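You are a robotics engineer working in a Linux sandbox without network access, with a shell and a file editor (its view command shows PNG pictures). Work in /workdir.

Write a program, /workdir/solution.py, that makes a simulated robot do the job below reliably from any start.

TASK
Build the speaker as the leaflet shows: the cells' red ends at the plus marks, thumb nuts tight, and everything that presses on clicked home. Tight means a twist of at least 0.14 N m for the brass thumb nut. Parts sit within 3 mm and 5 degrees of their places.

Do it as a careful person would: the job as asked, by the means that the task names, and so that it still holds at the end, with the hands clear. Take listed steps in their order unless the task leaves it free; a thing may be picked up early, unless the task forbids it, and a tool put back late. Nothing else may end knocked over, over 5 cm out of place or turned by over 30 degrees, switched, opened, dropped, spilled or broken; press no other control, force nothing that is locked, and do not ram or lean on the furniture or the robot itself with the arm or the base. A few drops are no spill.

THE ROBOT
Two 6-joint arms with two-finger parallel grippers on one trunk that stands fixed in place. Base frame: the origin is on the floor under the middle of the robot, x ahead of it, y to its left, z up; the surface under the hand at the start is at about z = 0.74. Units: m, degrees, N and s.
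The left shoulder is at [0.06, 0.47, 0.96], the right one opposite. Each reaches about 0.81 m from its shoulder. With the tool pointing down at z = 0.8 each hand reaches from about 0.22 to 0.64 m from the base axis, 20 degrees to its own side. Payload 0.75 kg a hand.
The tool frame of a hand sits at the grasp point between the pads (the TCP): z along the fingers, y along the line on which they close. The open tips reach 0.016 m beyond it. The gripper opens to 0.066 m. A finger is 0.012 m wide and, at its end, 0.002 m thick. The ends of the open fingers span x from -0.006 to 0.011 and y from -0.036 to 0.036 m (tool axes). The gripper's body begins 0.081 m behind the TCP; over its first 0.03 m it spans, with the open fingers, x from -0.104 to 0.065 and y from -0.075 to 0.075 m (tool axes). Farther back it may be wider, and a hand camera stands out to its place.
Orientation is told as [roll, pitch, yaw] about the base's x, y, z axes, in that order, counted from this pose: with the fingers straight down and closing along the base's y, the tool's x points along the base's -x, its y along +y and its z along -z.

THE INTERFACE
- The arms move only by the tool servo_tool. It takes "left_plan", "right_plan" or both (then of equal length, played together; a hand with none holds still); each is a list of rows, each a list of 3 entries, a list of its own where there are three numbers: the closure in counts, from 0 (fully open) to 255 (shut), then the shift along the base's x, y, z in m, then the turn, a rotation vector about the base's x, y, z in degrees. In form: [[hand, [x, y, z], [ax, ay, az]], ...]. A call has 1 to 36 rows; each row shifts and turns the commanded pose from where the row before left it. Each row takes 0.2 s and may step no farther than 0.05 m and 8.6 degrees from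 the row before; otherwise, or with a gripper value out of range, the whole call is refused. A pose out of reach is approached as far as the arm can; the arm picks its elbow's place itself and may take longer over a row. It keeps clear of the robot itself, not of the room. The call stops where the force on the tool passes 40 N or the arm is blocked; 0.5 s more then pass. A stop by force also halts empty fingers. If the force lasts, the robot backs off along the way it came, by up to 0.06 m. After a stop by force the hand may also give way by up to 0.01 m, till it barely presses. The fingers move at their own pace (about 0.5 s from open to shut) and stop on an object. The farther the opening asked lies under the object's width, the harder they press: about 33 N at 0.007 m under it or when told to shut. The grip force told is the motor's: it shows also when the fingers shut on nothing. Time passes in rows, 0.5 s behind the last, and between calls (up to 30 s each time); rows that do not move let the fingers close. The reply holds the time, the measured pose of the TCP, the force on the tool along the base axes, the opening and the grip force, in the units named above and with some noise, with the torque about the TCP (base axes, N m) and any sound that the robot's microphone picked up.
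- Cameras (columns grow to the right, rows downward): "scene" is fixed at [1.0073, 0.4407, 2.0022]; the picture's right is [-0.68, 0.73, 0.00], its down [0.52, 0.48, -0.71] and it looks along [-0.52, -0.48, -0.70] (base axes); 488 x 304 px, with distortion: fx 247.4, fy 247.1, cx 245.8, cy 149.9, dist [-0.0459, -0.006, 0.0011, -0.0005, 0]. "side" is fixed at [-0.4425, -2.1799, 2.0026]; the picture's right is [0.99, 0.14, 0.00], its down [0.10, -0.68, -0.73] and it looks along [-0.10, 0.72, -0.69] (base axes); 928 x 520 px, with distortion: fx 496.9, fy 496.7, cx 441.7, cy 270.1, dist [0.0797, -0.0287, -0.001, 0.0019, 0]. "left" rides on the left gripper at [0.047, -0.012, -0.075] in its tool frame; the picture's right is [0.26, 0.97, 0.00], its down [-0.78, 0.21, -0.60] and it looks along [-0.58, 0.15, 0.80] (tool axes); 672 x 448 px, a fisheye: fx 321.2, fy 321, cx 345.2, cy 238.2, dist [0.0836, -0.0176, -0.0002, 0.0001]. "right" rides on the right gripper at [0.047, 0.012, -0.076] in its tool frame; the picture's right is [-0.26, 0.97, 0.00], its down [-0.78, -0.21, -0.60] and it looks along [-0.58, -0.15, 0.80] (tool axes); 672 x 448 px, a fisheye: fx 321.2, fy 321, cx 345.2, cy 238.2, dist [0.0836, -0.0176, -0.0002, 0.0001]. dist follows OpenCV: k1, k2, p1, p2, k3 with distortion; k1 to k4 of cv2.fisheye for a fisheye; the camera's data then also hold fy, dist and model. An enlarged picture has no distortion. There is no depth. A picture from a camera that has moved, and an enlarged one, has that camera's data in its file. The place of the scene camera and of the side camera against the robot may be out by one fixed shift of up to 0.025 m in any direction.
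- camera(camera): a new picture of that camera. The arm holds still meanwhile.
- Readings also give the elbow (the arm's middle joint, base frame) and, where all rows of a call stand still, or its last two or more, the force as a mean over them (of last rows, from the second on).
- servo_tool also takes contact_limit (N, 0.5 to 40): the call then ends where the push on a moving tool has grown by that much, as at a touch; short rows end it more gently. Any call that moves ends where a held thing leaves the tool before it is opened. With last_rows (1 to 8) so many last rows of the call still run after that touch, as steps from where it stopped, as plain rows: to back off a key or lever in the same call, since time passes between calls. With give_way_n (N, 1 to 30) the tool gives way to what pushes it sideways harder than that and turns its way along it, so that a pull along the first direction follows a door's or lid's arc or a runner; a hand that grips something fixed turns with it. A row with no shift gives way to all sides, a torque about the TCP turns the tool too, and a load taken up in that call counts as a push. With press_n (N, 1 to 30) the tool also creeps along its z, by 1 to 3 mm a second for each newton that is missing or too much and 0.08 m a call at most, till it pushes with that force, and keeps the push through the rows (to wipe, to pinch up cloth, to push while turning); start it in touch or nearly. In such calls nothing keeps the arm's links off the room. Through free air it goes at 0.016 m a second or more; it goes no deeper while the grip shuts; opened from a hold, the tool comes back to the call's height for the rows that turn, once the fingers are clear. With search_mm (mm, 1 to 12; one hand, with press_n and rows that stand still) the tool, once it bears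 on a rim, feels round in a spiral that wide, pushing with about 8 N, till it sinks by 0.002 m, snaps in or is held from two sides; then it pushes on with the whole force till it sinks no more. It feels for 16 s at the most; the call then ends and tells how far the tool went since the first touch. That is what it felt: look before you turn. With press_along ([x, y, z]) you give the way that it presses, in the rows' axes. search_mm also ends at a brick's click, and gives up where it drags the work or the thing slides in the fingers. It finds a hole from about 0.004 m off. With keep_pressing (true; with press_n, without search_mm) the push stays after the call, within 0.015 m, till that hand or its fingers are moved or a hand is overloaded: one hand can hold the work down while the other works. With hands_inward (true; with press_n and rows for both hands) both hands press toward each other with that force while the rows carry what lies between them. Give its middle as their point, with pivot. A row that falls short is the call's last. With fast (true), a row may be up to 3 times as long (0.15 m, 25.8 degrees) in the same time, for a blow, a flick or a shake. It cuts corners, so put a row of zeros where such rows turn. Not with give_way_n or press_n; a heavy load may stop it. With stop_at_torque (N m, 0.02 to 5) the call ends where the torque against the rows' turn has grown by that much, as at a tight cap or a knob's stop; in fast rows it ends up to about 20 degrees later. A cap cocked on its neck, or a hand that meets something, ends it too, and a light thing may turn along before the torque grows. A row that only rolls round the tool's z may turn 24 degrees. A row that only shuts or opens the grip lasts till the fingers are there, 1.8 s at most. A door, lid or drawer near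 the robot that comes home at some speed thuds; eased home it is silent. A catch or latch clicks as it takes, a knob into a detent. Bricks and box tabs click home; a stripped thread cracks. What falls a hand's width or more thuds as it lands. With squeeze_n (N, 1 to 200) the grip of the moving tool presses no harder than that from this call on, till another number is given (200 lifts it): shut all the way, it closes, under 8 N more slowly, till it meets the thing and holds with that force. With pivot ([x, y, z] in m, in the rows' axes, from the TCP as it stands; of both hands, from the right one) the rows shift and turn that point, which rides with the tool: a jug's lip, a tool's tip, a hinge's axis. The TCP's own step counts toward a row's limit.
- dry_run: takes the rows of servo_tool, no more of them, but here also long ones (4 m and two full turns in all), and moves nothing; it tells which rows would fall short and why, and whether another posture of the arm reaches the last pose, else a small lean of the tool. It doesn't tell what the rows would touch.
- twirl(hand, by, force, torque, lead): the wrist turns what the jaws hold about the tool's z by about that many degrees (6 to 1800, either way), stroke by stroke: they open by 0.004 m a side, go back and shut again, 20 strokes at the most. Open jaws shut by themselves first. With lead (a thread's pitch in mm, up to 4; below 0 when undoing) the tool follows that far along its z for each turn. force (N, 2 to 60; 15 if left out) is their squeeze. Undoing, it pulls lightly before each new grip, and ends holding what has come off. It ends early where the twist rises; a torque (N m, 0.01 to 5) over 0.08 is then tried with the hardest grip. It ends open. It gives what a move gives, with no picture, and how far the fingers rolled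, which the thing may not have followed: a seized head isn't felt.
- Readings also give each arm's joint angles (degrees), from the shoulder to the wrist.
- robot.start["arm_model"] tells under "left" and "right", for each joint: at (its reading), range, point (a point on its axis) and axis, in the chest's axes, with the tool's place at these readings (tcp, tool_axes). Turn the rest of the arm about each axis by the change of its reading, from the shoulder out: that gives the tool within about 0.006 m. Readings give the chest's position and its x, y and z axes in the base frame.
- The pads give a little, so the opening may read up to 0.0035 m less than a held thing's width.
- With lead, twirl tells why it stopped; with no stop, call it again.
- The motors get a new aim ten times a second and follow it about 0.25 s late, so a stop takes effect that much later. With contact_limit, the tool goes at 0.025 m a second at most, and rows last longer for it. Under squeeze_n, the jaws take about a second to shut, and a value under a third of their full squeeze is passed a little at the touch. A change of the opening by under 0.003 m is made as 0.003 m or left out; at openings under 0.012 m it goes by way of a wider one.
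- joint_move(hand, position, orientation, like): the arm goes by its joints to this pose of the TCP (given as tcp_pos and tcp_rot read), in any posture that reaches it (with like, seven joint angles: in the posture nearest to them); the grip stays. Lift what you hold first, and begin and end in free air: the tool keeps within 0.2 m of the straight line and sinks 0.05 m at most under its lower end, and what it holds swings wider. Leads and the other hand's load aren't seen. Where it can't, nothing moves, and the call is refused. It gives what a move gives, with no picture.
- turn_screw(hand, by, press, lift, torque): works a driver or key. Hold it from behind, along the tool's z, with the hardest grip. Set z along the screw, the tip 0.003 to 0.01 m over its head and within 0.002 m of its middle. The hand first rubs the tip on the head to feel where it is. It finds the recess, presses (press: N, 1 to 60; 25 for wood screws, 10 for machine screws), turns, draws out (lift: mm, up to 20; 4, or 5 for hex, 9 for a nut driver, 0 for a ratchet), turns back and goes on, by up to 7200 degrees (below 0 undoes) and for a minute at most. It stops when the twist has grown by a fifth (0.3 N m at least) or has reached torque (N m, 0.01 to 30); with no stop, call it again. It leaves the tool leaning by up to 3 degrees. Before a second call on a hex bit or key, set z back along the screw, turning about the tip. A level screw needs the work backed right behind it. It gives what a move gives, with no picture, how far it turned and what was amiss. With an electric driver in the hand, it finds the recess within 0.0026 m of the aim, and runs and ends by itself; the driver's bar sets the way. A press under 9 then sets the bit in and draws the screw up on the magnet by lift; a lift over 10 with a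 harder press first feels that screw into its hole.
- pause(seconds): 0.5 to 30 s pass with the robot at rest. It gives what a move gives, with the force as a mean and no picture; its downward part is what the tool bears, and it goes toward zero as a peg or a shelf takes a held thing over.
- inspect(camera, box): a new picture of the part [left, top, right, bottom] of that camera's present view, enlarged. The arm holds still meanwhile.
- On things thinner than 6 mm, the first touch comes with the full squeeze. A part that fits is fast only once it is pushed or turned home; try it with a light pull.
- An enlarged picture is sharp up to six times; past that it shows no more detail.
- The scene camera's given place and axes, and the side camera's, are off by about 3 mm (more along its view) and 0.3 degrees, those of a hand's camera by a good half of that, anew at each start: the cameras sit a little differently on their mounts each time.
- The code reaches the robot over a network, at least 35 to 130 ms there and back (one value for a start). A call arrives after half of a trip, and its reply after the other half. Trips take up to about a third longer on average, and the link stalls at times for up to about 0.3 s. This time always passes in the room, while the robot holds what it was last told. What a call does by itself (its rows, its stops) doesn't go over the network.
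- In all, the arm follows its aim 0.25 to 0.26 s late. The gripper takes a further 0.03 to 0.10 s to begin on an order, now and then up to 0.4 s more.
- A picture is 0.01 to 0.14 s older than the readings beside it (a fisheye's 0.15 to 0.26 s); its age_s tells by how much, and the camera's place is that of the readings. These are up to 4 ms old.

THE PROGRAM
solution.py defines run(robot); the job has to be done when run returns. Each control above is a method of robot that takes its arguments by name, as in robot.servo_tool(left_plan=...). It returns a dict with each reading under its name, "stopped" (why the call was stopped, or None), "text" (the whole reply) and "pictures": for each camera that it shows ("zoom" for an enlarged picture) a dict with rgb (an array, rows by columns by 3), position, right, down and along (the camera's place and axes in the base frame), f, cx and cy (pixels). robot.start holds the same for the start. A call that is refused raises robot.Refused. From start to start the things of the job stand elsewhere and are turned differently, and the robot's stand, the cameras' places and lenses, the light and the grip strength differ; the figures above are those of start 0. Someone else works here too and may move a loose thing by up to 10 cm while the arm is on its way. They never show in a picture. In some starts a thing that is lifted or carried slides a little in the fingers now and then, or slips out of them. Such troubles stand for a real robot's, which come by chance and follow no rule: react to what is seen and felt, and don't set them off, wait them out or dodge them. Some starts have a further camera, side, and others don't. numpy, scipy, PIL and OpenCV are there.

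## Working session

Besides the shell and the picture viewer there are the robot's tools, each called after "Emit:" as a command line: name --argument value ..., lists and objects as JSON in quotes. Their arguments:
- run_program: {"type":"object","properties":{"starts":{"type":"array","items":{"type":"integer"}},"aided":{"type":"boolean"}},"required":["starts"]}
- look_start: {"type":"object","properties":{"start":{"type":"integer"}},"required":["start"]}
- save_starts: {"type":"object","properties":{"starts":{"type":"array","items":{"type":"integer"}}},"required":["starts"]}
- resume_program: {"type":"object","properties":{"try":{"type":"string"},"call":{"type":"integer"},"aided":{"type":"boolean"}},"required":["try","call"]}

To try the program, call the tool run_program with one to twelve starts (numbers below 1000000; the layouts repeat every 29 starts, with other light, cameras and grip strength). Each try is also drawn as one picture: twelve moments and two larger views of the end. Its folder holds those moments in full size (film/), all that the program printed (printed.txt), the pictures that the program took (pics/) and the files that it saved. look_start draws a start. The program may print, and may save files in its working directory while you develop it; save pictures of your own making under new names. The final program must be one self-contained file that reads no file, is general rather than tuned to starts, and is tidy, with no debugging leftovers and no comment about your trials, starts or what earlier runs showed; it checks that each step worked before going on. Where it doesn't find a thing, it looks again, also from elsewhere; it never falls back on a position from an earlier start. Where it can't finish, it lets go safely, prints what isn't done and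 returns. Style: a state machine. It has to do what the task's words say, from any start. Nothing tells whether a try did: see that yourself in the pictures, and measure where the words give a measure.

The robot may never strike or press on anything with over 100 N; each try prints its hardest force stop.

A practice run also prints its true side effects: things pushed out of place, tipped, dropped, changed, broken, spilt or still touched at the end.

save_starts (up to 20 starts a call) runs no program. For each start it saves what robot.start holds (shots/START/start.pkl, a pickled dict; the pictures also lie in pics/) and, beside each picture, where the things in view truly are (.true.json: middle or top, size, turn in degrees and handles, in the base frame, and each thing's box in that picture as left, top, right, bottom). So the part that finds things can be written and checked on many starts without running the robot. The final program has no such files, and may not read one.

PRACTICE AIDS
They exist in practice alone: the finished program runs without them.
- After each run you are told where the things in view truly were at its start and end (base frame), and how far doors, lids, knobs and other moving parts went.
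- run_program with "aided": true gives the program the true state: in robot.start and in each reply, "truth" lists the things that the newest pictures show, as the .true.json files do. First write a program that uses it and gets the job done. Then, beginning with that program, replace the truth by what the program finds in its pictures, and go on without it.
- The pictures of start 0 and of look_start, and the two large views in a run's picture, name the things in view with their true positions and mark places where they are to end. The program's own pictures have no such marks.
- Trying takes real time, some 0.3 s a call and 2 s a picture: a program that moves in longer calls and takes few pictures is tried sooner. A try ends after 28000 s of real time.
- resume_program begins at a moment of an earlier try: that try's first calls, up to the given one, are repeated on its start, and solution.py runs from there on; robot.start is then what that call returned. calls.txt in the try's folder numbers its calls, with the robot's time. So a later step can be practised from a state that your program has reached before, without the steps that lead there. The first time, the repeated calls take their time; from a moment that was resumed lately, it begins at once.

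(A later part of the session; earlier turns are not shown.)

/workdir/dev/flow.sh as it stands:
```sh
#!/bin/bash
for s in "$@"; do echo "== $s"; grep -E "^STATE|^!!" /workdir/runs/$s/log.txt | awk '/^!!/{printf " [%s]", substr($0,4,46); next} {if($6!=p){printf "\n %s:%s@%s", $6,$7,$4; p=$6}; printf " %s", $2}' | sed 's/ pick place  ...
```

Emit:
run_program --starts '[6,16,46,34,42,37,44,52,59,62,68,77]' --aided true

```text
start 6: the program ran to its end; ended at 1174 s after 907 calls; force stops 0; side effects: none; picture: runs/034_start6/film.png
truly, at the start (base frame, m): speaker shell middle [0.606, -0.089, 0.77], turned -45.0 degrees; amplifier board middle [0.453, 0.354, 0.765], turned 2.0 degrees; speaker front panel middle [0.655, 0.221, 0.76], turned -90.0 degrees; speaker driver middle [0.661, -0.324, 0.763], turned -93.0 degrees; speaker driver middle [0.655, -0.443, 0.763], turned -93.0 degrees; lithium cell middle [0.577, 0.153, 0.753], turned -90.0 degrees; lithium cell middle [0.529, 0.152, 0.753], turned -90.0 degrees; brass thumb nut middle [0.467, 0.307, 0.75], turned 90.0 degrees; brass thumb nut middle [0.467, 0.249, 0.75], turned 90.0 degrees; brass thumb nut middle [0.467, 0.191, 0.75], turned 90.0 degrees; brass thumb nut middle [0.467, 0.133, 0.75], turned 90.0 degrees; round grille middle [0.576, -0.32, 0.752], turned 87.0 degrees; tweeter middle [0.518, -0.265, 0.755], turned -83.0 degrees; round grille middle [0.57, -0.44, 0.752], turned 87.0 degrees; tweeter middle [0.503, -0.447, 0.755], turned 87.0 degrees; volume knob middle [0.506, -0.377, 0.753], turned 87.0 degrees
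truly, at the end (base frame, m): speaker shell middle [0.432, -0.061, 0.77], turned -91.0 degrees; amplifier board middle [0.432, -0.06, 0.784], turned -92.0 degrees; speaker front panel middle [0.432, -0.06, 0.788], turned -91.0 degrees; speaker driver middle [0.431, -0.127, 0.781], turned -63.0 degrees; speaker driver middle [0.433, 0.008, 0.781], turned -43.0 degrees; lithium cell middle [0.414, -0.06, 0.759], turned -91.0 degrees; lithium cell middle [0.449, -0.061, 0.759], turned -91.0 degrees; brass thumb nut middle [0.475, 0.056, 0.802], turned 71.0 degrees; brass thumb nut middle [0.389, -0.177, 0.802], turned 48.0 degrees; brass thumb nut middle [0.47, -0.178, 0.802], turned 31.0 degrees; brass thumb nut middle [0.393, 0.057, 0.802], turned 79.0 degrees; round grille middle [0.433, 0.008, 0.798], turned 117.0 degrees; tweeter middle [0.434, 0.054, 0.794], turned 7.0 degrees; round grille middle [0.431, -0.128, 0.798], turned 127.0 degrees; tweeter middle [0.43, -0.174, 0.794], turned 157.0 degrees; volume knob middle [0.448, -0.06, 0.8], turned 145.0 degrees
place: the right arm was stopped: TEST DROP
The speaker is built.
calls 907 pics 140 sim 1174 real 1758

start 16: the program ran to its end; ended at 1376 s after 1012 calls; force stops 0; side effects: none; picture: runs/034_start16/film.png
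truly, at the start (base frame, m): speaker shell middle [0.467, -0.058, 0.77], turned 158.0 degrees; amplifier board middle [0.302, 0.269, 0.768], turned 125.0 degrees; speaker front panel middle [0.524, 0.26, 0.76], turned -85.0 degrees; speaker driver middle [0.524, -0.342, 0.763], turned -98.0 degrees; speaker driver middle [0.507, -0.461, 0.763], turned -98.0 degrees; lithium cell middle [0.452, 0.186, 0.753], turned -85.0 degrees; lithium cell middle [0.404, 0.182, 0.753], turned -85.0 degrees; brass thumb nut middle [0.33, 0.332, 0.75], turned 95.0 degrees; brass thumb nut middle [0.334, 0.274, 0.751], turned 95.0 degrees; brass thumb nut middle [0.339, 0.216, 0.75], turned 95.0 degrees; brass thumb nut middle [0.344, 0.159, 0.75], turned 95.0 degrees; round grille middle [0.44, -0.33, 0.752], turned 82.0 degrees; tweeter middle [0.416, -0.222, 0.75], turned -7.0 degrees; round grille middle [0.423, -0.449, 0.752], turned 82.0 degrees; tweeter middle [0.355, -0.449, 0.755], turned 82.0 degrees; volume knob middle [0.365, -0.38, 0.753], turned 82.0 degrees
truly, at the end (base frame, m): speaker shell middle [0.284, -0.029, 0.77], turned -91.0 degrees; amplifier board middle [0.284, -0.029, 0.784], turned -90.0 degrees; speaker front panel middle [0.283, -0.029, 0.788], turned -91.0 degrees; speaker driver middle [0.282, -0.098, 0.781], turned -60.0 degrees; speaker driver middle [0.284, 0.038, 0.781], turned -29.0 degrees; lithium cell middle [0.266, -0.028, 0.76], turned -92.0 degrees; lithium cell middle [0.301, -0.029, 0.759], turned -91.0 degrees; brass thumb nut middle [0.241, -0.145, 0.802], turned 125.0 degrees; brass thumb nut middle [0.323, -0.146, 0.802], turned 147.0 degrees; brass thumb nut middle [0.245, 0.089, 0.802], turned 63.0 degrees; brass thumb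 nut middle [0.327, 0.088, 0.802], turned 93.0 degrees; round grille middle [0.282, -0.097, 0.798], turned 127.0 degrees; tweeter middle [0.281, -0.143, 0.794], turned 27.0 degrees; round grille middle [0.284, 0.039, 0.798], turned 147.0 degrees; tweeter middle [0.285, 0.084, 0.794], turned -129.0 degrees; volume knob middle [0.3, -0.03, 0.8], turned 122.0 degrees
pick: the left arm was stopped: stopped in row 5 (left hand): the held thing left the tool; the commanded pose is now the measured one
place: the right arm was stopped: TEST DROP
pick: the fingers came down on something
The speaker is built.
calls 1012 pics 186 sim 1376 real 2117

start 46: the program ran to its end; ended at 1396 s after 1021 calls; force stops 0; side effects: none; picture: runs/034_start46/film.png
truly, at the start (base frame, m): speaker shell middle [0.422, -0.053, 0.77], turned -109.0 degrees; amplifier board middle [0.337, 0.294, 0.767], turned -125.0 degrees; speaker front panel middle [0.568, 0.271, 0.76], turned -83.0 degrees; speaker driver middle [0.594, -0.33, 0.763], turned -92.0 degrees; speaker driver middle [0.59, -0.449, 0.763], turned -92.0 degrees; lithium cell middle [0.498, 0.194, 0.753], turned -83.0 degrees; lithium cell middle [0.451, 0.189, 0.753], turned -83.0 degrees; brass thumb nut middle [0.371, 0.336, 0.75], turned 97.0 degrees; brass thumb nut middle [0.378, 0.278, 0.75], turned 97.0 degrees; brass thumb nut middle [0.385, 0.22, 0.75], turned 97.0 degrees; brass thumb nut middle [0.391, 0.163, 0.75], turned 97.0 degrees; round grille middle [0.509, -0.326, 0.752], turned 88.0 degrees; tweeter middle [0.375, -0.293, 0.755], turned 76.0 degrees; round grille middle [0.505, -0.446, 0.752], turned 88.0 degrees; tweeter middle [0.437, -0.454, 0.755], turned 88.0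 degrees; volume knob middle [0.44, -0.384, 0.753], turned 88.0 degrees
truly, at the end (base frame, m): speaker shell middle [0.338, -0.041, 0.77], turned -90.0 degrees; amplifier board middle [0.339, -0.04, 0.784], turned -90.0 degrees; speaker front panel middle [0.338, -0.04, 0.788], turned -90.0 degrees; speaker driver middle [0.337, -0.108, 0.781], turned -49.0 degrees; speaker driver middle [0.338, 0.027, 0.781], turned -36.0 degrees; lithium cell middle [0.321, -0.041, 0.76], turned -91.0 degrees; lithium cell middle [0.356, -0.041, 0.759], turned -91.0 degrees; brass thumb nut middle [0.297, -0.158, 0.802], turned 42.0 degrees; brass thumb nut middle [0.323, 0.172, 0.746], turned 66.0 degrees; brass thumb nut middle [0.298, 0.077, 0.802], turned 77.0 degrees; brass thumb nut middle [0.38, 0.076, 0.802], turned 86.0 degrees; round grille middle [0.338, 0.028, 0.798], turned 128.0 degrees; tweeter middle [0.339, 0.074, 0.794], turned 53.0 degrees; round grille middle [0.338, -0.108, 0.798], turned 134.0 degrees; tweeter middle [0.518, 0.002, 0.75], turned 52.0 degrees; volume knob middle [0.355, -0.04, 0.8], turned 136.0 degrees
place: the left arm was stopped: TEST DROP
pick: the fingers came down on something
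pick: the fingers came down on something
pick: the fingers came down on something
pick: the fingers came down on something
pick: the fingers came down on something
pick: the fingers came down on something
SKIPPED thumb nut
place: the right arm was stopped: TEST DROP
SKIPPED tweeter
The speaker is built.
calls 1021 pics 190 sim 1396 real 2185

start 34: the program ran to its end; ended at 1439 s after 1022 calls; force stops 0; side effects: none; picture: runs/034_start34/film.png
truly, at the start (base frame, m): speaker shell middle [0.453, -0.132, 0.77], turned 11.0 degrees; amplifier board middle [0.362, 0.136, 0.77], turned 125.0 degrees; speaker front panel middle [0.568, 0.158, 0.76], turned -92.0 degrees; speaker driver middle [0.589, -0.357, 0.763], turned -85.0 degrees; speaker driver middle [0.599, -0.476, 0.763], turned -85.0 degrees; lithium cell middle [0.488, 0.093, 0.753], turned -92.0 degrees; lithium cell middle [0.44, 0.094, 0.753], turned -92.0 degrees; brass thumb nut middle [0.384, 0.251, 0.75], turned 88.0 degrees; brass thumb nut middle [0.382, 0.193, 0.75], turned 88.0 degrees; brass thumb nut middle [0.378, 0.077, 0.75], turned 88.0 degrees; round grille middle [0.504, -0.364, 0.752], turned 95.0 degrees; tweeter middle [0.377, -0.341, 0.755], turned 155.0 degrees; round grille middle [0.514, -0.483, 0.752], turned 95.0 degrees; tweeter middle [0.448, -0.499, 0.755], turned 95.0 degrees; volume knob middle [0.442, -0.429, 0.753], turned 95.0 degrees; green button cap middle [0.394, -0.488, 0.751], turned 95.0 degrees
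truly, at the end (base frame, m): speaker shell middle [0.332, -0.121, 0.77], turned -87.0 degrees; amplifier board middle [0.331, -0.122, 0.784], turned -87.0 degrees; speaker front panel middle [0.331, -0.122, 0.788], turned -87.0 degrees; speaker driver middle [0.327, -0.055, 0.781], turned -34.0 degrees; speaker driver middle [0.335, -0.191, 0.781], turned -35.0 degrees; lithium cell middle [0.314, -0.123, 0.759], turned -87.0 degrees; lithium cell middle [0.349, -0.12, 0.76], turned -87.0 degrees; brass thumb nut middle [0.298, -0.241, 0.802], turned 113.0 degrees; brass thumb nut middle [0.284, -0.007, 0.802], turned 59.0 degrees; brass thumb nut middle [0.379, -0.236, 0.802], turned 78.0 degrees; brass thumb nut middle [0.366, -0.002, 0.802], turned 81.0 degrees; round grille middle [0.335, -0.19, 0.798], turned 133.0 degrees; tweeter middle [0.324, -0.009, 0.794], turned -163.0 degrees; round grille middle [0.327, -0.055, 0.798], turned 156.0 degrees; tweeter middle [0.337, -0.236, 0.794], turned 166.0 degrees; volume knob middle [0.347, -0.121, 0.8], turned 133.0 degrees
place: the left arm was stopped: TEST DROP
insert: the front panel does not go in
place: the seat of the front panel does not show clearly
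place: the right arm was stopped: TEST DROP
place: the right arm was stopped: TEST DROP
set_down: the right arm falls short of a pose
set_down: the right arm falls short of a pose
set_down: the right arm falls short of a pose
Not done: green cap, white cap, orange cap
calls 1022 pics 173 sim 1439 real 2184

start 42: the program ran to its end; ended at 884 s after 625 calls; force stops 0; side effects: none; picture: runs/034_start42/film.png
truly, at the start (base frame, m): speaker shell middle [0.54, -0.096, 0.77], turned 120.0 degrees; amplifier board middle [0.478, 0.287, 0.767], turned 103.0 degrees; speaker front panel middle [0.599, 0.206, 0.76], turned -98.0 degrees; speaker driver middle [0.611, -0.363, 0.763], turned -89.0 degrees; speaker driver middle [0.614, -0.483, 0.763], turned -89.0 degrees; lithium cell middle [0.513, 0.149, 0.753], turned -98.0 degrees; lithium cell middle [0.465, 0.156, 0.753], turned -98.0 degrees; brass thumb nut middle [0.425, 0.318, 0.75], turned 82.0 degrees; brass thumb nut middle [0.417, 0.26, 0.75], turned 82.0 degrees; brass thumb nut middle [0.409, 0.203, 0.75], turned 82.0 degrees; brass thumb nut middle [0.402, 0.145, 0.75], turned 82.0 degrees; round grille middle [0.526, -0.365, 0.752], turned 91.0 degrees; tweeter middle [0.466, -0.324, 0.755], turned 72.0 degrees; round grille middle [0.529, -0.485, 0.752], turned 91.0 degrees; tweeter middle [0.462, -0.496, 0.755], turned 91.0 degrees; volume knob middle [0.46, -0.426, 0.753], turned 91.0 degrees
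truly, at the end (base frame, m): speaker shell middle [0.38, -0.052, 0.77], turned -92.0 degrees; amplifier board middle [0.38, -0.052, 0.784], turned -92.0 degrees; speaker front panel middle [0.381, -0.052, 0.788], turned -92.0 degrees; speaker driver middle [0.611, -0.363, 0.763], turned -89.0 degrees; speaker driver middle [0.614, -0.483, 0.763], turned -89.0 degrees; lithium cell middle [0.363, -0.051, 0.759], turned -92.0 degrees; lithium cell middle [0.398, -0.053, 0.76], turned -92.0 degrees; brass thumb nut middle [0.431, 0.227, 0.75], turned 71.0 degrees; brass thumb nut middle [0.343, 0.066, 0.802], turned 60.0 degrees; brass thumb nut middle [0.41, 0.205, 0.75], turned 82.0 degrees; brass thumb nut middle [0.403, 0.185, 0.75], turned -66.0 degrees; round grille middle [0.526, -0.365, 0.752], turned 91.0 degrees; tweeter middle [0.466, -0.324, 0.755], turned 72.0 degrees; round grille middle [0.529, -0.485, 0.752], turned 91.0 degrees; tweeter middle [0.462, -0.496, 0.755], turned 91.0 degrees; volume knob middle [0.46, -0.426, 0.753], turned 91.0 degrees
place: the left arm was stopped: TEST DROP
place: the amplifier board has left the fingers
place: the left arm was stopped: TEST DROP
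pick: the fingers came down on something
pick: the fingers came down on something
pick: the fingers came down on something
pick: the fingers came down on something
pick: the fingers came down on something
pick: the fingers came down on something
SKIPPED thumb nut
pick: the fingers came down on something
pick: the fingers came down on something
pick: the fingers came down on something
pick: the fingers came down on something
pick: the fingers came down on something
pick: the fingers came down on something
Not done: thumb nut, thumb nut, driver, driver, grille, grille, tweeter, tweeter, volume knob, green cap, white cap, orange cap
calls 625 pics 139 sim 884 real 1082

start 37: the program ran to its end; ended at 1659 s after 1289 calls; force stops 0; side effects: none; picture: runs/034_start37/film.png
truly, at the start (base frame, m): speaker shell middle [0.474, 0.01, 0.77], turned 2.0 degrees; amplifier board middle [0.376, 0.382, 0.768], turned -15.0 degrees; speaker front panel middle [0.607, 0.341, 0.76], turned -81.0 degrees; speaker driver middle [0.646, -0.206, 0.763], turned -89.0 degrees; speaker driver middle [0.648, -0.326, 0.763], turned -89.0 degrees; lithium cell middle [0.54, 0.262, 0.753], turned -81.0 degrees; lithium cell middle [0.493, 0.255, 0.753], turned -81.0 degrees; brass thumb nut middle [0.417, 0.341, 0.75], turned 97.0 degrees; brass thumb nut middle [0.425, 0.285, 0.75], turned 99.0 degrees; brass thumb nut middle [0.434, 0.227, 0.75], turned 99.0 degrees; round grille middle [0.561, -0.208, 0.752], turned 91.0 degrees; tweeter middle [0.411, -0.147, 0.755], turned 151.0 degrees; round grille middle [0.563, -0.328, 0.752], turned 91.0 degrees; tweeter middle [0.496, -0.339, 0.755], turned 91.0 degrees; volume knob middle [0.495, -0.269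, 0.753], turned 91.0 degrees; green button cap middle [0.443, -0.325, 0.751], turned 91.0 degrees
truly, at the end (base frame, m): speaker shell middle [0.409, 0.003, 0.77], turned -88.0 degrees; amplifier board middle [0.41, 0.004, 0.784], turned -88.0 degrees; speaker front panel middle [0.41, 0.004, 0.788], turned -88.0 degrees; speaker driver middle [0.413, -0.064, 0.781], turned -58.0 degrees; speaker driver middle [0.407, 0.072, 0.781], turned -33.0 degrees; lithium cell middle [0.391, 0.003, 0.76], turned -89.0 degrees; lithium cell middle [0.426, 0.004, 0.76], turned -89.0 degrees; brass thumb nut middle [0.372, -0.115, 0.802], turned 52.0 degrees; brass thumb nut middle [0.454, -0.112, 0.796], turned -175.0 degrees; brass thumb nut middle [0.446, 0.122, 0.802], turned 86.0 degrees; brass thumb nut middle [0.364, 0.119, 0.802], turned 76.0 degrees; round grille middle [0.407, 0.072, 0.798], turned 136.0 degrees; tweeter middle [0.428, -0.109, 0.8], turned 133.0 degrees; round grille middle [0.412, -0.064, 0.798], turned 141.0 degrees; tweeter middle [0.406, 0.118, 0.794], turned 136.0 degrees; volume knob middle [0.425, 0.005, 0.8], turned 120.0 degrees
place: the left arm was stopped: TEST DROP
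pick: the fingers did not shut on the part
place: the left arm was stopped: stopped in row 6 (left hand): the held thing left the tool; the commanded pose is now the measured one
insert: the thumb nut does not go in
insert: the grille does not go in
place: the right arm was stopped: TEST DROP
pick: the fingers did not shut on the part
pick: the fingers came down on something
pick: the fingers came down on something
pick: the fingers came down on something
pick: the fingers came down on something
SKIPPED tweeter
place: the right arm was stopped: TEST DROP
The speaker is built.
calls 1289 pics 186 sim 1659 real 2677

start 44: the program ran to its end; ended at 418 s after 246 calls; force stops 0; side effects: none; picture: runs/034_start44/film.png
truly, at the start (base frame, m): speaker shell middle [0.459, -0.013, 0.77], turned 166.0 degrees; amplifier board middle [0.3, 0.355, 0.768], turned 98.0 degrees; speaker front panel middle [0.512, 0.295, 0.76], turned -95.0 degrees; speaker driver middle [0.553, -0.229, 0.763], turned -91.0 degrees; speaker driver middle [0.55, -0.349, 0.763], turned -91.0 degrees; lithium cell middle [0.428, 0.234, 0.753], turned -95.0 degrees; lithium cell middle [0.381, 0.238, 0.753], turned -95.0 degrees; brass thumb nut middle [0.333, 0.398, 0.75], turned 85.0 degrees; brass thumb nut middle [0.322, 0.283, 0.75], turned 85.0 degrees; brass thumb nut middle [0.317, 0.225, 0.75], turned 85.0 degrees; round grille middle [0.468, -0.226, 0.752], turned 89.0 degrees; tweeter middle [0.319, -0.188, 0.755], turned 18.0 degrees; round grille middle [0.465, -0.346, 0.752], turned 89.0 degrees; tweeter middle [0.397, -0.355, 0.755], turned 89.0 degrees; volume knob middle [0.399, -0.285, 0.753], turned 89.0 degrees; green button cap middle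 [0.345, -0.338, 0.751], turned 89.0 degrees
truly, at the end (base frame, m): speaker shell middle [0.298, -0.004, 0.77], turned -90.0 degrees; amplifier board middle [0.298, 0.357, 0.768], turned 98.0 degrees; speaker front panel middle [0.51, 0.295, 0.76], turned -95.0 degrees; speaker driver middle [0.553, -0.229, 0.763], turned -91.0 degrees; speaker driver middle [0.55, -0.349, 0.763], turned -91.0 degrees; lithium cell middle [0.258, 0.01, 0.755], turned -90.0 degrees; lithium cell middle [0.315, -0.005, 0.76], turned -91.0 degrees; brass thumb nut middle [0.331, 0.4, 0.75], turned 84.0 degrees; brass thumb nut middle [0.32, 0.284, 0.75], turned 84.0 degrees; brass thumb nut middle [0.314, 0.227, 0.75], turned 84.0 degrees; round grille middle [0.468, -0.226, 0.752], turned 89.0 degrees; tweeter middle [0.319, -0.188, 0.755], turned 18.0 degrees; round grille middle [0.465, -0.346, 0.752], turned 89.0 degrees; tweeter middle [0.397, -0.355, 0.755], turned 89.0 degrees; volume knob middle [0.399, -0.285, 0.753], turned 89.0 degrees; green button cap middle [0.345, -0.338, 0.751], turned 89.0 degrees
pick: the left arm was stopped: stopped in row 5 (left hand): the held thing left the tool; the commanded pose is now the measured one
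place: the left arm was stopped: TEST DROP
pick: the left arm falls short of a pose
pick: the right arm falls short of a pose
pick: the left arm falls short of a pose
pick: the right arm falls short of a pose
pick: the right arm falls short of a pose
Not done: cell, amplifier board, front panel, thumb nut, thumb nut, thumb nut, thumb nut, driver, driver, grille, grille, tweeter, tweeter, volume knob, green cap, white cap, orange cap
calls 246 pics 68 sim 418 real 530

start 52: the program ran to its end; ended at 1309 s after 1005 calls; force stops 0; side effects: none; picture: runs/034_start52/film.png
truly, at the start (base frame, m): speaker shell middle [0.39, -0.044, 0.77], turned 106.0 degrees; amplifier board middle [0.303, 0.335, 0.768], turned -52.0 degrees; speaker front panel middle [0.523, 0.291, 0.76], turned -90.0 degrees; speaker driver middle [0.556, -0.31, 0.763], turned -85.0 degrees; speaker driver middle [0.567, -0.43, 0.763], turned -85.0 degrees; lithium cell middle [0.446, 0.222, 0.753], turned -90.0 degrees; lithium cell middle [0.398, 0.222, 0.753], turned -90.0 degrees; brass thumb nut middle [0.334, 0.376, 0.75], turned 90.0 degrees; brass thumb nut middle [0.335, 0.26, 0.75], turned 90.0 degrees; brass thumb nut middle [0.336, 0.202, 0.75], turned 90.0 degrees; round grille middle [0.471, -0.318, 0.752], turned 95.0 degrees; tweeter middle [0.368, -0.326, 0.755], turned 167.0 degrees; round grille middle [0.482, -0.438, 0.752], turned 95.0 degrees; tweeter middle [0.417, -0.454, 0.755], turned 95.0 degrees; volume knob middle [0.41, -0.384, 0.753], turned 95.0 degrees; green button cap middle [0.363, -0.444, 0.751], turned 95.0 degrees
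truly, at the end (base frame, m): speaker shell middle [0.291, 0.008, 0.77], turned -97.0 degrees; amplifier board middle [0.291, 0.007, 0.784], turned -97.0 degrees; speaker front panel middle [0.291, 0.008, 0.788], turned -97.0 degrees; speaker driver middle [0.283, -0.059, 0.781], turned -50.0 degrees; speaker driver middle [0.301, 0.076, 0.781], turned -154.0 degrees; lithium cell middle [0.273, 0.01, 0.76], turned -96.0 degrees; lithium cell middle [0.308, 0.006, 0.759], turned -97.0 degrees; brass thumb nut middle [0.346, 0.119, 0.802], turned 64.0 degrees; brass thumb nut middle [0.235, -0.103, 0.802], turned 130.0 degrees; brass thumb nut middle [0.316, -0.113, 0.802], turned 103.0 degrees; brass thumb nut middle [0.265, 0.129, 0.802], turned 72.0 degrees; round grille middle [0.3, 0.075, 0.798], turned 138.0 degrees; tweeter middle [0.277, -0.105, 0.794], turned -150.0 degrees; round grille middle [0.283, -0.059, 0.798], turned 159.0 degrees; tweeter middle [0.306, 0.121, 0.794], turned -133.0 degrees; volume knob middle [0.306, 0.005, 0.8], turned 148.0 degrees
place: the left arm was stopped: TEST DROP
place: the left arm was stopped: TEST DROP
place: the right arm was stopped: TEST DROP
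The speaker is built.
calls 1005 pics 160 sim 1309 real 1942

start 59: the program ran to its end; ended at 1502 s after 1087 calls; force stops 0; side effects: none; picture: runs/034_start59/film.png
truly, at the start (base frame, m): speaker shell middle [0.516, -0.007, 0.77], turned -175.0 degrees; amplifier board middle [0.43, 0.38, 0.77], turned -130.0 degrees; speaker front panel middle [0.603, 0.314, 0.76], turned -95.0 degrees; speaker driver middle [0.624, -0.245, 0.763], turned -87.0 degrees; speaker driver middle [0.63, -0.365, 0.763], turned -87.0 degrees; lithium cell middle [0.519, 0.253, 0.753], turned -95.0 degrees; lithium cell middle [0.472, 0.257, 0.753], turned -95.0 degrees; brass thumb nut middle [0.423, 0.417, 0.75], turned 85.0 degrees; brass thumb nut middle [0.413, 0.301, 0.75], turned 85.0 degrees; brass thumb nut middle [0.408, 0.243, 0.75], turned 85.0 degrees; round grille middle [0.539, -0.249, 0.752], turned 93.0 degrees; tweeter middle [0.431, -0.224, 0.755], turned -82.0 degrees; round grille middle [0.545, -0.369, 0.752], turned 93.0 degrees; tweeter middle [0.479, -0.383, 0.755], turned 93.0 degrees; volume knob middle [0.475, -0.313, 0.753], turned 93.0 degrees; green button cap middle [0.425, -0.37, 0.751], turned 93.0 degrees
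truly, at the end (base frame, m): speaker shell middle [0.378, -0.001, 0.77], turned -91.0 degrees; amplifier board middle [0.378, -0.001, 0.784], turned -91.0 degrees; speaker front panel middle [0.378, -0.001, 0.788], turned -91.0 degrees; speaker driver middle [0.377, -0.069, 0.781], turned -52.0 degrees; speaker driver middle [0.379, 0.067, 0.781], turned -40.0 degrees; lithium cell middle [0.361, 0.0, 0.759], turned -91.0 degrees; lithium cell middle [0.396, -0.001, 0.76], turned -90.0 degrees; brass thumb nut middle [0.418, -0.118, 0.802], turned -46.0 degrees; brass thumb nut middle [0.336, -0.117, 0.802], turned 62.0 degrees; brass thumb nut middle [0.421, 0.116, 0.802], turned 73.0 degrees; brass thumb nut middle [0.339, 0.117, 0.802], turned 63.0 degrees; round grille middle [0.379, 0.067, 0.798], turned 136.0 degrees; tweeter middle [0.379, 0.113, 0.794], turned -82.0 degrees; round grille middle [0.377, -0.07, 0.799], turned 131.0 degrees; tweeter middle [0.376, -0.115, 0.794], turned 153.0 degrees; volume knob middle [0.394, -0.001, 0.8], turned 123.0 degrees
place: the left arm was stopped: TEST DROP
place: the right arm falls short of a pose
place: the right arm was stopped: TEST DROP
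SKIPPED grille
place: the right arm was stopped: TEST DROP
The speaker is built.
calls 1087 pics 226 sim 1502 real 2206

start 62: the program ran to its end; ended at 729 s after 364 calls; force stops 0; side effects: none; picture: runs/034_start62/film.png
truly, at the start (base frame, m): speaker shell middle [0.525, 0.049, 0.77], turned 161.0 degrees; amplifier board middle [0.396, 0.384, 0.767], turned -175.0 degrees; speaker front panel middle [0.622, 0.39, 0.76], turned -87.0 degrees; speaker driver middle [0.623, -0.226, 0.763], turned -95.0 degrees; speaker driver middle [0.613, -0.345, 0.763], turned -95.0 degrees; lithium cell middle [0.547, 0.318, 0.753], turned -87.0 degrees; lithium cell middle [0.499, 0.316, 0.753], turned -87.0 degrees; brass thumb nut middle [0.43, 0.468, 0.75], turned 93.0 degrees; brass thumb nut middle [0.435, 0.352, 0.75], turned 93.0 degrees; brass thumb nut middle [0.438, 0.294, 0.75], turned 93.0 degrees; round grille middle [0.539, -0.218, 0.752], turned 85.0 degrees; tweeter middle [0.42, -0.178, 0.755], turned -54.0 degrees; round grille middle [0.528, -0.338, 0.752], turned 85.0 degrees; tweeter middle [0.461, -0.342, 0.755], turned 85.0 degrees; volume knob middle [0.467, -0.272, 0.753], turned 85.0 degrees; green button cap middle [0.409, -0.322, 0.751], turned 85.0 degrees
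truly, at the end (base frame, m): speaker shell middle [0.378, 0.016, 0.77], turned -88.0 degrees; amplifier board middle [0.378, 0.016, 0.784], turned -89.0 degrees; speaker front panel middle [0.468, -0.037, 0.776], turned -112.0 degrees; speaker driver middle [0.623, -0.226, 0.763], turned -95.0 degrees; speaker driver middle [0.613, -0.345, 0.763], turned -95.0 degrees; lithium cell middle [0.361, 0.016, 0.759], turned -88.0 degrees; lithium cell middle [0.396, 0.017, 0.76], turned -89.0 degrees; brass thumb nut middle [0.43, 0.468, 0.75], turned 93.0 degrees; brass thumb nut middle [0.432, 0.411, 0.75], turned 94.0 degrees; brass thumb nut middle [0.434, 0.353, 0.75], turned 93.0 degrees; brass thumb nut middle [0.437, 0.295, 0.75], turned 93.0 degrees; round grille middle [0.539, -0.218, 0.752], turned 85.0 degrees; tweeter middle [0.42, -0.178, 0.755], turned -54.0 degrees; round grille middle [0.528, -0.338, 0.752], turned 85.0 degrees; tweeter middle [0.461, -0.342, 0.755], turned 85.0 degrees; volume knob middle [0.467, -0.272, 0.753], turned 85.0 degrees
place: the left arm was stopped: TEST DROP
Not done: front panel, thumb nut, thumb nut, thumb nut, thumb nut, driver, driver, grille, grille, tweeter, tweeter, volume knob, green cap, white cap, orange cap
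calls 364 pics 100 sim 729 real 947

start 68: the program ran to its end; ended at 1243 s after 982 calls; force stops 0; side effects: none; picture: runs/034_start68/film.png
truly, at the start (base frame, m): speaker shell middle [0.56, 0.094, 0.77], turned 149.0 degrees; amplifier board middle [0.399, 0.464, 0.77], turned 63.0 degrees; speaker front panel middle [0.603, 0.38, 0.76], turned -89.0 degrees; speaker driver middle [0.615, -0.217, 0.763], turned -90.0 degrees; speaker driver middle [0.615, -0.337, 0.763], turned -90.0 degrees; lithium cell middle [0.526, 0.311, 0.753], turned -89.0 degrees; lithium cell middle [0.478, 0.31, 0.753], turned -89.0 degrees; brass thumb nut middle [0.414, 0.406, 0.75], turned 91.0 degrees; brass thumb nut middle [0.415, 0.348, 0.75], turned 91.0 degrees; brass thumb nut middle [0.416, 0.29, 0.75], turned 91.0 degrees; round grille middle [0.53, -0.217, 0.752], turned 90.0 degrees; tweeter middle [0.507, -0.123, 0.751], turned 91.0 degrees; round grille middle [0.53, -0.337, 0.752], turned 90.0 degrees; tweeter middle [0.463, -0.347, 0.755], turned 90.0 degrees; volume knob middle [0.463, -0.277, 0.753], turned 90.0 degrees; green button cap middle [0.41, -0.332, 0.751], turned 90.0 degrees
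truly, at the end (base frame, m): speaker shell middle [0.385, 0.011, 0.77], turned -98.0 degrees; amplifier board middle [0.385, 0.012, 0.784], turned -98.0 degrees; speaker front panel middle [0.384, 0.011, 0.788], turned -98.0 degrees; speaker driver middle [0.394, 0.079, 0.781], turned -53.0 degrees; speaker driver middle [0.374, -0.056, 0.781], turned -47.0 degrees; lithium cell middle [0.367, 0.014, 0.759], turned -98.0 degrees; lithium cell middle [0.402, 0.009, 0.759], turned -98.0 degrees; brass thumb nut middle [0.409, -0.11, 0.802], turned 29.0 degrees; brass thumb nut middle [0.361, 0.133, 0.802], turned 64.0 degrees; brass thumb nut middle [0.327, -0.099, 0.802], turned 45.0 degrees; brass thumb nut middle [0.442, 0.121, 0.802], turned 73.0 degrees; round grille middle [0.394, 0.079, 0.798], turned 152.0 degrees; tweeter middle [0.4, 0.124, 0.794], turned 92.0 degrees; round grille middle [0.374, -0.056, 0.798], turned 121.0 degrees; tweeter middle [0.368, -0.102, 0.794], turned 130.0 degrees; volume knob middle [0.401, 0.01, 0.8], turned 112.0 degrees
shift_shell: the left arm falls short of a pose
place: the left arm was stopped: TEST DROP
pick: the fingers did not shut on the part
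place: the left arm was stopped: stopped in row 6 (left hand): the held thing left the tool; the commanded pose is now the measured one
place: the right arm was stopped: TEST DROP
place: the right arm was stopped: TEST DROP
The speaker is built.
calls 982 pics 160 sim 1242 real 1966

start 77: the program ran to its end; ended at 338 s after 204 calls; force stops 0; side effects: none; picture: runs/034_start77/film.png
truly, at the start (base frame, m): speaker shell middle [0.473, -0.011, 0.77], turned -86.0 degrees; amplifier board middle [0.305, 0.396, 0.77], turned -48.0 degrees; speaker front panel middle [0.499, 0.328, 0.76], turned -84.0 degrees; speaker driver middle [0.542, -0.258, 0.763], turned -89.0 degrees; speaker driver middle [0.543, -0.378, 0.763], turned -89.0 degrees; lithium cell middle [0.429, 0.251, 0.753], turned -84.0 degrees; lithium cell middle [0.381, 0.246, 0.753], turned -84.0 degrees; brass thumb nut middle [0.309, 0.336, 0.75], turned 96.0 degrees; brass thumb nut middle [0.315, 0.278, 0.75], turned 96.0 degrees; brass thumb nut middle [0.321, 0.221, 0.75], turned 96.0 degrees; round grille middle [0.457, -0.259, 0.752], turned 91.0 degrees; tweeter middle [0.399, -0.224, 0.755], turned 97.0 degrees; round grille middle [0.458, -0.379, 0.752], turned 91.0 degrees; tweeter middle [0.391, -0.39, 0.755], turned 91.0 degrees; volume knob middle [0.391, -0.32, 0.753], turned 91.0 degrees; green button cap middle [0.338, -0.376, 0.751], turned 91.0 degrees
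truly, at the end (base frame, m): speaker shell middle [0.289, -0.009, 0.77], turned -88.0 degrees; amplifier board middle [0.306, 0.396, 0.77], turned -48.0 degrees; speaker front panel middle [0.499, 0.328, 0.76], turned -84.0 degrees; speaker driver middle [0.542, -0.258, 0.763], turned -89.0 degrees; speaker driver middle [0.543, -0.378, 0.763], turned -89.0 degrees; lithium cell middle [0.354, 0.133, 0.749], turned -82.0 degrees; lithium cell middle [0.306, -0.008, 0.76], turned -88.0 degrees; brass thumb nut middle [0.309, 0.336, 0.75], turned 96.0 degrees; brass thumb nut middle [0.316, 0.278, 0.75], turned 96.0 degrees; brass thumb nut middle [0.322, 0.22, 0.75], turned 96.0 degrees; round grille middle [0.457, -0.259, 0.752], turned 91.0 degrees; tweeter middle [0.399, -0.224, 0.755], turned 97.0 degrees; round grille middle [0.458, -0.379, 0.752], turned 91.0 degrees; tweeter middle [0.391, -0.39, 0.755], turned 91.0 degrees; volume knob middle [0.391, -0.32, 0.753], turned 91.0 degrees; green button cap middle [0.338, -0.376, 0.751], turned 91.0 degrees
place: the left arm was stopped: TEST DROP
pick: the left arm falls short of a pose
pick: the left arm falls short of a pose
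pick: the left arm falls short of a pose
pick: the left arm falls short of a pose
pick: the left arm falls short of a pose
pick: the left arm falls short of a pose
Not done: cell, amplifier board, front panel, thumb nut, thumb nut, thumb nut, thumb nut, driver, driver, grille, grille, tweeter, tweeter, volume knob, green cap, white cap, orange cap
calls 204 pics 56 sim 338 real 467
```

```bash
cd /workdir; W=420 dev/flow.sh 034_start77 034_start44 034_start59 034_start46 034_start42 034_start34 034_start62 034_start37 034_start68 034_start16
```

```text
== 034_start77

 -1:None@0 prepare survey take_stock shift_shell shift_shell settle_in choose
 1:cell@128 pick place [place: the left arm was stopped: TEST DROP] recover search choose pick [pick: the left arm falls short of a pose] recover choose pick [pick: the left arm falls short of a pose] recover choose pick [pick: the left arm falls short of a pose] recover choose pick [pick: the left arm falls short of a pose] recover choose pick [pick: the left arm falls short of a pose] recover choose pick [pick: the
== 034_start44

 -1:None@0 prepare survey take_stock shift_shell shift_shell settle_in choose
 1:cell@136 pick [pick: the left arm was stopped: stopped in row] recover search choose pick place [place: the left arm was stopped: TEST DROP] recover check search choose pick [pick: the left arm falls short of a pose] recover choose pick [pick: the right arm falls short of a pose] recover choose pick [pick: the left arm falls short of a pose] recover choose pick [pick: the right arm falls short of a pose] recover c
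== 034_start59

 -1:None@0 prepare survey take_stock shift_shell shift_shell settle_in choose
 0:cell@96 pick place [place: the left arm was stopped: TEST DROP] recover check search choose pick set_down choose pick place [place: the right arm falls short of a pose] recover place insert press check choose
 6:thumb@393 search choose pick set_down choose pick place [place: the right arm was stopped: TEST DROP] recover check search choose pick set_down choose ok
 7:thumb@515 search choose ok
 11:grille@674 pick place insert press check search choose search choose search choose search choose [SKIPPED grille]
 17:orange@1034 pick place [place: the right arm was stopped: TEST DROP] recover search choose pick place insert press check choose [The speaker is built.] [calls 1087 pics 226 sim 1502 real 2206]
== 034_start46

 -1:None@0 prepare survey take_stock shift_shell shift_shell settle_in choose
 1:cell@124 search choose ok
 4:thumb@250 pick place [place: the left arm was stopped: TEST DROP] recover check search choose ok
 6:thumb@363 pick set_down choose ok
 7:thumb@435 search choose pick [pick: the fingers came down on something] recover choose pick [pick: the fingers came down on something] recover choose pick [pick: the fingers came down on something] recover choose pick [pick: the fingers came down on something] recover choose pick [pick: the fingers came down on something] recover choose pick [pick: the fingers came down on something] recover choose [SKIPPED thumb 
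 12:tweeter@744 pick place [place: the right arm was stopped: TEST DROP] recover search choose ok
 13:tweeter@797 search choose pick search choose pick search choose pick search choose [SKIPPED tweeter]
 16:white@926 pick search choose pick place insert press check push check choose
 17:orange@981 pick place insert press check choose [The speaker is built.] [calls 1021 pics 190 sim 1396 real 2185]
== 034_start42

 -1:None@0 prepare survey take_stock shift_shell shift_shell settle_in choose
 2:amplifier@176 pick place [place: the left arm was stopped: TEST DROP] recover search choose search choose pick place [place: the amplifier board has left the finger] recover check search choose ok
 3:front@330 pick place insert press check choose ok
 5:thumb@432 pick place [place: the left arm was stopped: TEST DROP] recover search choose pick [pick: the fingers came down on something] recover choose pick [pick: the fingers came down on something] recover choose pick [pick: the fingers came down on something] recover choose pick [pick: the fingers came down on something] recover choose pick [pick: the fingers came down on something] recover choose pick [pick: th
 6:thumb@543 pick [pick: the fingers came down on something] recover choose pick [pick: the fingers came down on something] recover choose pick [pick: the fingers came down on something] recover choose pick [pick: the fingers came down on something] recover choose pick [pick: the fingers came down on something] recover choose pick [pick: the fingers came down on something] recover [Not done: thumb nut, thumb nut, dri
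== 034_start34

 -1:None@0 prepare survey take_stock shift_shell shift_shell settle_in choose
 3:front@220 pick place [place: the left arm was stopped: TEST DROP] recover search choose pick place insert [insert: the front panel does not go in] recover place [place: the seat of the front panel does not sh] recover place insert press check choose
 6:thumb@398 pick set_down choose ok
 7:thumb@471 search choose pick set_down choose ok
 8:driver@542 pick place [place: the right arm was stopped: TEST DROP] recover search choose ok
 9:driver@602 search choose pick search choose pick set_down choose ok
 14:volume@854 pick place insert press check push check choose
 15:green@914 pick place [place: the right arm was stopped: TEST DROP] recover search choose pick choose pick set_down choose pick choose pick set_down [set_down: the right arm falls short of a pose] recover set_down [set_down: the right arm falls short of a pose] recover set_down [set_down: the right arm falls short of a pose] recover [Not done: green cap, white cap, orange cap] [calls 1022 pics 173 sim 1439 real 21
== 034_start62

 -1:None@0 prepare survey take_stock shift_shell shift_shell shift_shell shift_shell settle_in choose
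 3:front@238 pick place [place: the left arm was stopped: TEST DROP] recover search choose pick search choose search choose search choose [Not done: front panel, thumb nut, thumb nut, t] [calls 364 pics 100 sim 729 real 947]
== 034_start37

 -1:None@0 prepare survey take_stock shift_shell shift_shell settle_in choose
 0:cell@105 pick place [place: the left arm was stopped: TEST DROP] recover search choose pick [pick: the fingers did not shut on the part] recover choose ok
 5:thumb@328 pick search choose pick place [place: the left arm was stopped: stopped in ro] recover search choose ok
 6:thumb@390 pick set_down choose pick place insert [insert: the thumb nut does not go in] recover place insert press check screw check choose
 7:thumb@557 search choose pick set_down choose ok
 10:grille@712 pick place insert press check push check choose
 11:grille@770 pick place insert [insert: the grille does not go in] recover place insert press check choose
 12:tweeter@878 pick set_down choose pick place insert press check push check choose
 13:tweeter@961 pick place [place: the right arm was stopped: TEST DROP] recover check search choose pick [pick: the fingers did not shut on the part] recover choose pick choose pick [pick: the fingers came down on something] recover choose pick [pick: the fingers came down on something] recover choose pick [pick: the fingers came down on something] recover choose pick [pick: the fingers came down on something] recov
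 14:volume@1081 pick place [place: the right arm was stopped: TEST DROP] recover search choose ok
 17:orange@1230 pick place insert press check choose [The speaker is built.] [calls 1289 pics 186 sim 1659 real 2677]
== 034_start68

 -1:None@0 prepare survey take_stock shift_shell [shift_shell: the left arm falls short of a pos] recover shift_shell settle_in choose
 2:amplifier@157 pick place [place: the left arm was stopped: TEST DROP] recover search choose ok
 3:front@212 pick [pick: the fingers did not shut on the part] recover choose ok
 5:thumb@296 pick place [place: the left arm was stopped: stopped in ro] recover search choose ok
 6:thumb@353 search choose pick set_down choose ok
 7:thumb@417 pick set_down choose ok
 8:driver@475 pick place [place: the right arm was stopped: TEST DROP] recover search choose ok
 9:driver@538 search choose ok
 12:tweeter@665 pick set_down choose ok
 14:volume@771 pick place [place: the right arm was stopped: TEST DROP] recover check search choose ok
 17:orange@942 pick place insert press check choose [The speaker is built.] [calls 982 pics 160 sim 1242 real 1966]
== 034_start16

 -1:None@0 prepare survey take_stock shift_shell shift_shell settle_in choose
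 0:cell@94 pick [pick: the left arm was stopped: stopped in row] recover search choose ok
 6:thumb@331 pick set_down choose ok
 7:thumb@401 search choose pick set_down choose pick search choose ok
 10:grille@574 pick place [place: the right arm was stopped: TEST DROP] recover check search choose ok
 11:grille@638 search choose ok
 13:tweeter@714 search choose pick choose pick [pick: the fingers came down on something] recover choose pick set_down choose pick place insert press check push check choose
 14:volume@838 pick search choose ok
 17:orange@972 pick place insert press check choose [The speaker is built.] [calls 1012 pics 186 sim 1376 real 2117]
```

```bash
cd /workdir && awk '/TEST DROP/{f=1} f' runs/034_start77/log.txt | grep -v "^      e \|^  stock" | sed -E 's#(left|right) joints allow.*##; s/ +/ /g; s/\[ /[/g' | cut -c1-200 | head -42
```

```text
!! place: the left arm was stopped: TEST DROP
STATE recover call 143 step 1 cell left t241 real354
 144 t243 servo l n3 d[0. 0. 0.] -> p[328.2 83.8 874.5] F[-0.3 0.3 0. ] T[-0.06 0. 0.02] o12.0 g0 
 145 t244 servo l n2 d[-0. 0. -0.] -> p[328.2 83.8 874.5] F[1. 0.2 -0.2] T[-0.07 0.03 0.01] o12.0 g0 
STATE search call 145 step 1 cell left t244 real356
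 146 t248 servo l n19 d[9.4 14.9 100.8] -> p[339.2 96.5 973.9] F[-6.3 9.1 -2.8] T[-0.25 -0.06 0.02] o12.0 g0 
 view 42 left call 147 (342.1 87.6 973.7 | -0.3 2.4 170.2)
 spot cell s0.76 (354.5 126.4 751.8 | -0.0 0.2 97.5) 
 spot cell s0.67 (353.5 125.1 756.8 | -0.0 0.3 97.4) 
 shell (288.2 -12.2 741.4 | 0.2 0.3 -90.5) edge 0.22463934853460352 trays ['(410.2 315.0 740.0 | 0.0 0.0 5.7)', '(436.7 -321.3 740.0 | 0.0 0.0 0.5)']
STATE choose call 147 step 1 cell left t248 real362
 plan left lean 22 spot None
STATE pick call 147 step 1 cell left t248 real363
 148 t252 servo l n3 d[0. 0. 0.] -> p[339.2 96.4 974.1] F[-1.2 1.4 -0.9] T[-0.19 -0.11 -0.03] o27.0 g0 
 149 t256 servo l n15 d[11.4 30.8 -95.9] -> p[348.6 125.2 871.7] F[8.3 -7.7 -3.3] T[0.16 0.07 -0.1 ] o27.0 g0 
 150 t258 servo l n6 d[-2.3 1.4 -71.6] -> p[347.4 127.2 811.1] F[0.5 -1. 3.7] T[0.13 0.12 -0.16] o27.0 g0 
 view 43 left call 151 (354.1 120.1 811.3 | 2.7 -21.8 -82.7)
 pin cell s0.85 a0.85 sh1.00 t0.70 (354.1 124.1 749.6 | 0.2 -1.3 97.8) d[1.53 0.2 0.29 -0.38 -2.24 -2.23]
 152 t259 servo l n4 d[-0.9 6.3 -30.6] -> p[358.1 129.4 800.9] F[-7.3 9.6 30.3] T[-0.06 0.56 -0.06] o27.0 g0 
!! pick: the left arm falls short of a pose
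STATE recover call 152 step 1 cell left t259 real374
 153 t261 servo l n3 d[0. 0. 0.] -> p[358.5 129.2 800.8] F[-5.3 9.1 28.7] T[-0.04 0.53 -0.11] o27.0 g0 
 154 t262 servo l n5 d[4.8 -2.8 56.9] -> p[346.1 134.9 823. ] F[-0.5 -0.5 -6.5] T[-0.15 -0.12 0.14] o27.0 g0 
 155 t265 servo l n11 d[-51.7 -134.1 134.7] -> p[300.7 -1.4 965. ] F[-6.1 12.3 -3.6] T[-0.23 0. -0.02] o27.0 g0 
 view 44 left call 156 (302.5 -11.0 963.8 | 2.8 -3.6 -38.7)
 pin shell s0.89 a0.89 sh2.97 t1.00 (289.1 -12.2 741.6 | 0.2 0.2 -90.5) d[0.1 -0. 0.04 0.83 -0.09 0.29]
STATE choose call 156 step 1 cell left t265 real381
 plan left lean 17 spot None
STATE pick call 156 step 1 cell left t265 real382
 157 t268 servo l n3 d[0. 0. 0.] -> p[300.8 -1.7 965.1] F[-5.6 12.1 -3.3] T[-0.19 0.02 0.01] o27.0 g0 
 158 t269 servo l n5 d[50.5 126.1 -86. ] -> p[351. 124.4 874.5] F[8.3 -7.3 -4.1] T[0.12 0.06 -0.1 ] o27.0 g0 
 159 t271 servo l n6 d[-4. -0.2 -76.8] -> p[348.6 122.8 809.8] F[0.5 0.7 3.9] T[0.11 0.2 -0.03] o27.0 g0 
 view 45 left call 160 (354.4 114.8 809.9 | 2.1 -15.8 -82.7)
 pin cell s0.86 a0.86 sh1.00 t0.80 (360.4 125.3 748.2 | -0.1 0.6 97.7) d[-1.92 -0.26 -0.06 6.31 1.16 -1.4 ]
 161 t273 servo l n4 d[7.9 3.8 -3.7] -> p[354.4 125.8 805.6] F[0.3 0.3 2.4] T[0.12 0.01 -0.07] o27.0 g0 
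 view 46 left call 162 (360.9 117.8 805.9 | 2.3 -16.8 -81.7)
 pin cell s0.82 a0.82 sh1.00 t0.80 (360.4 124.8 748.7 | 0.1 -0.8 97.9) d[1.37 0.19 0.16 -0.04 -0.51 0.55]
 163 t274 servo l n3 d[-1.5 7.9 -25.5] -> p[364.8 126.7 800.3] F[1.5 0.4 25. ] T[0.13 0.4 -0.1 ] o26.8 g0 
!! pick: the left arm falls short of a pose
STATE recover call 163 step 1 cell left t274 real392
 164 t276 servo l n3 d[0. 0. 0.] -> p[365.1 126.7 800.2] F[1.6 0.8 25.9] T[0.11 0.39 -0.1 ] o26.7 g0 
 165 t277 servo l n5 d[4.2 -3.7 57.1] -> p[350.6 134.9 822.1] F[-0.3 -1.5 -7. ] T[-0.18 -0.12 0.1 ] o27.0 g0 
```

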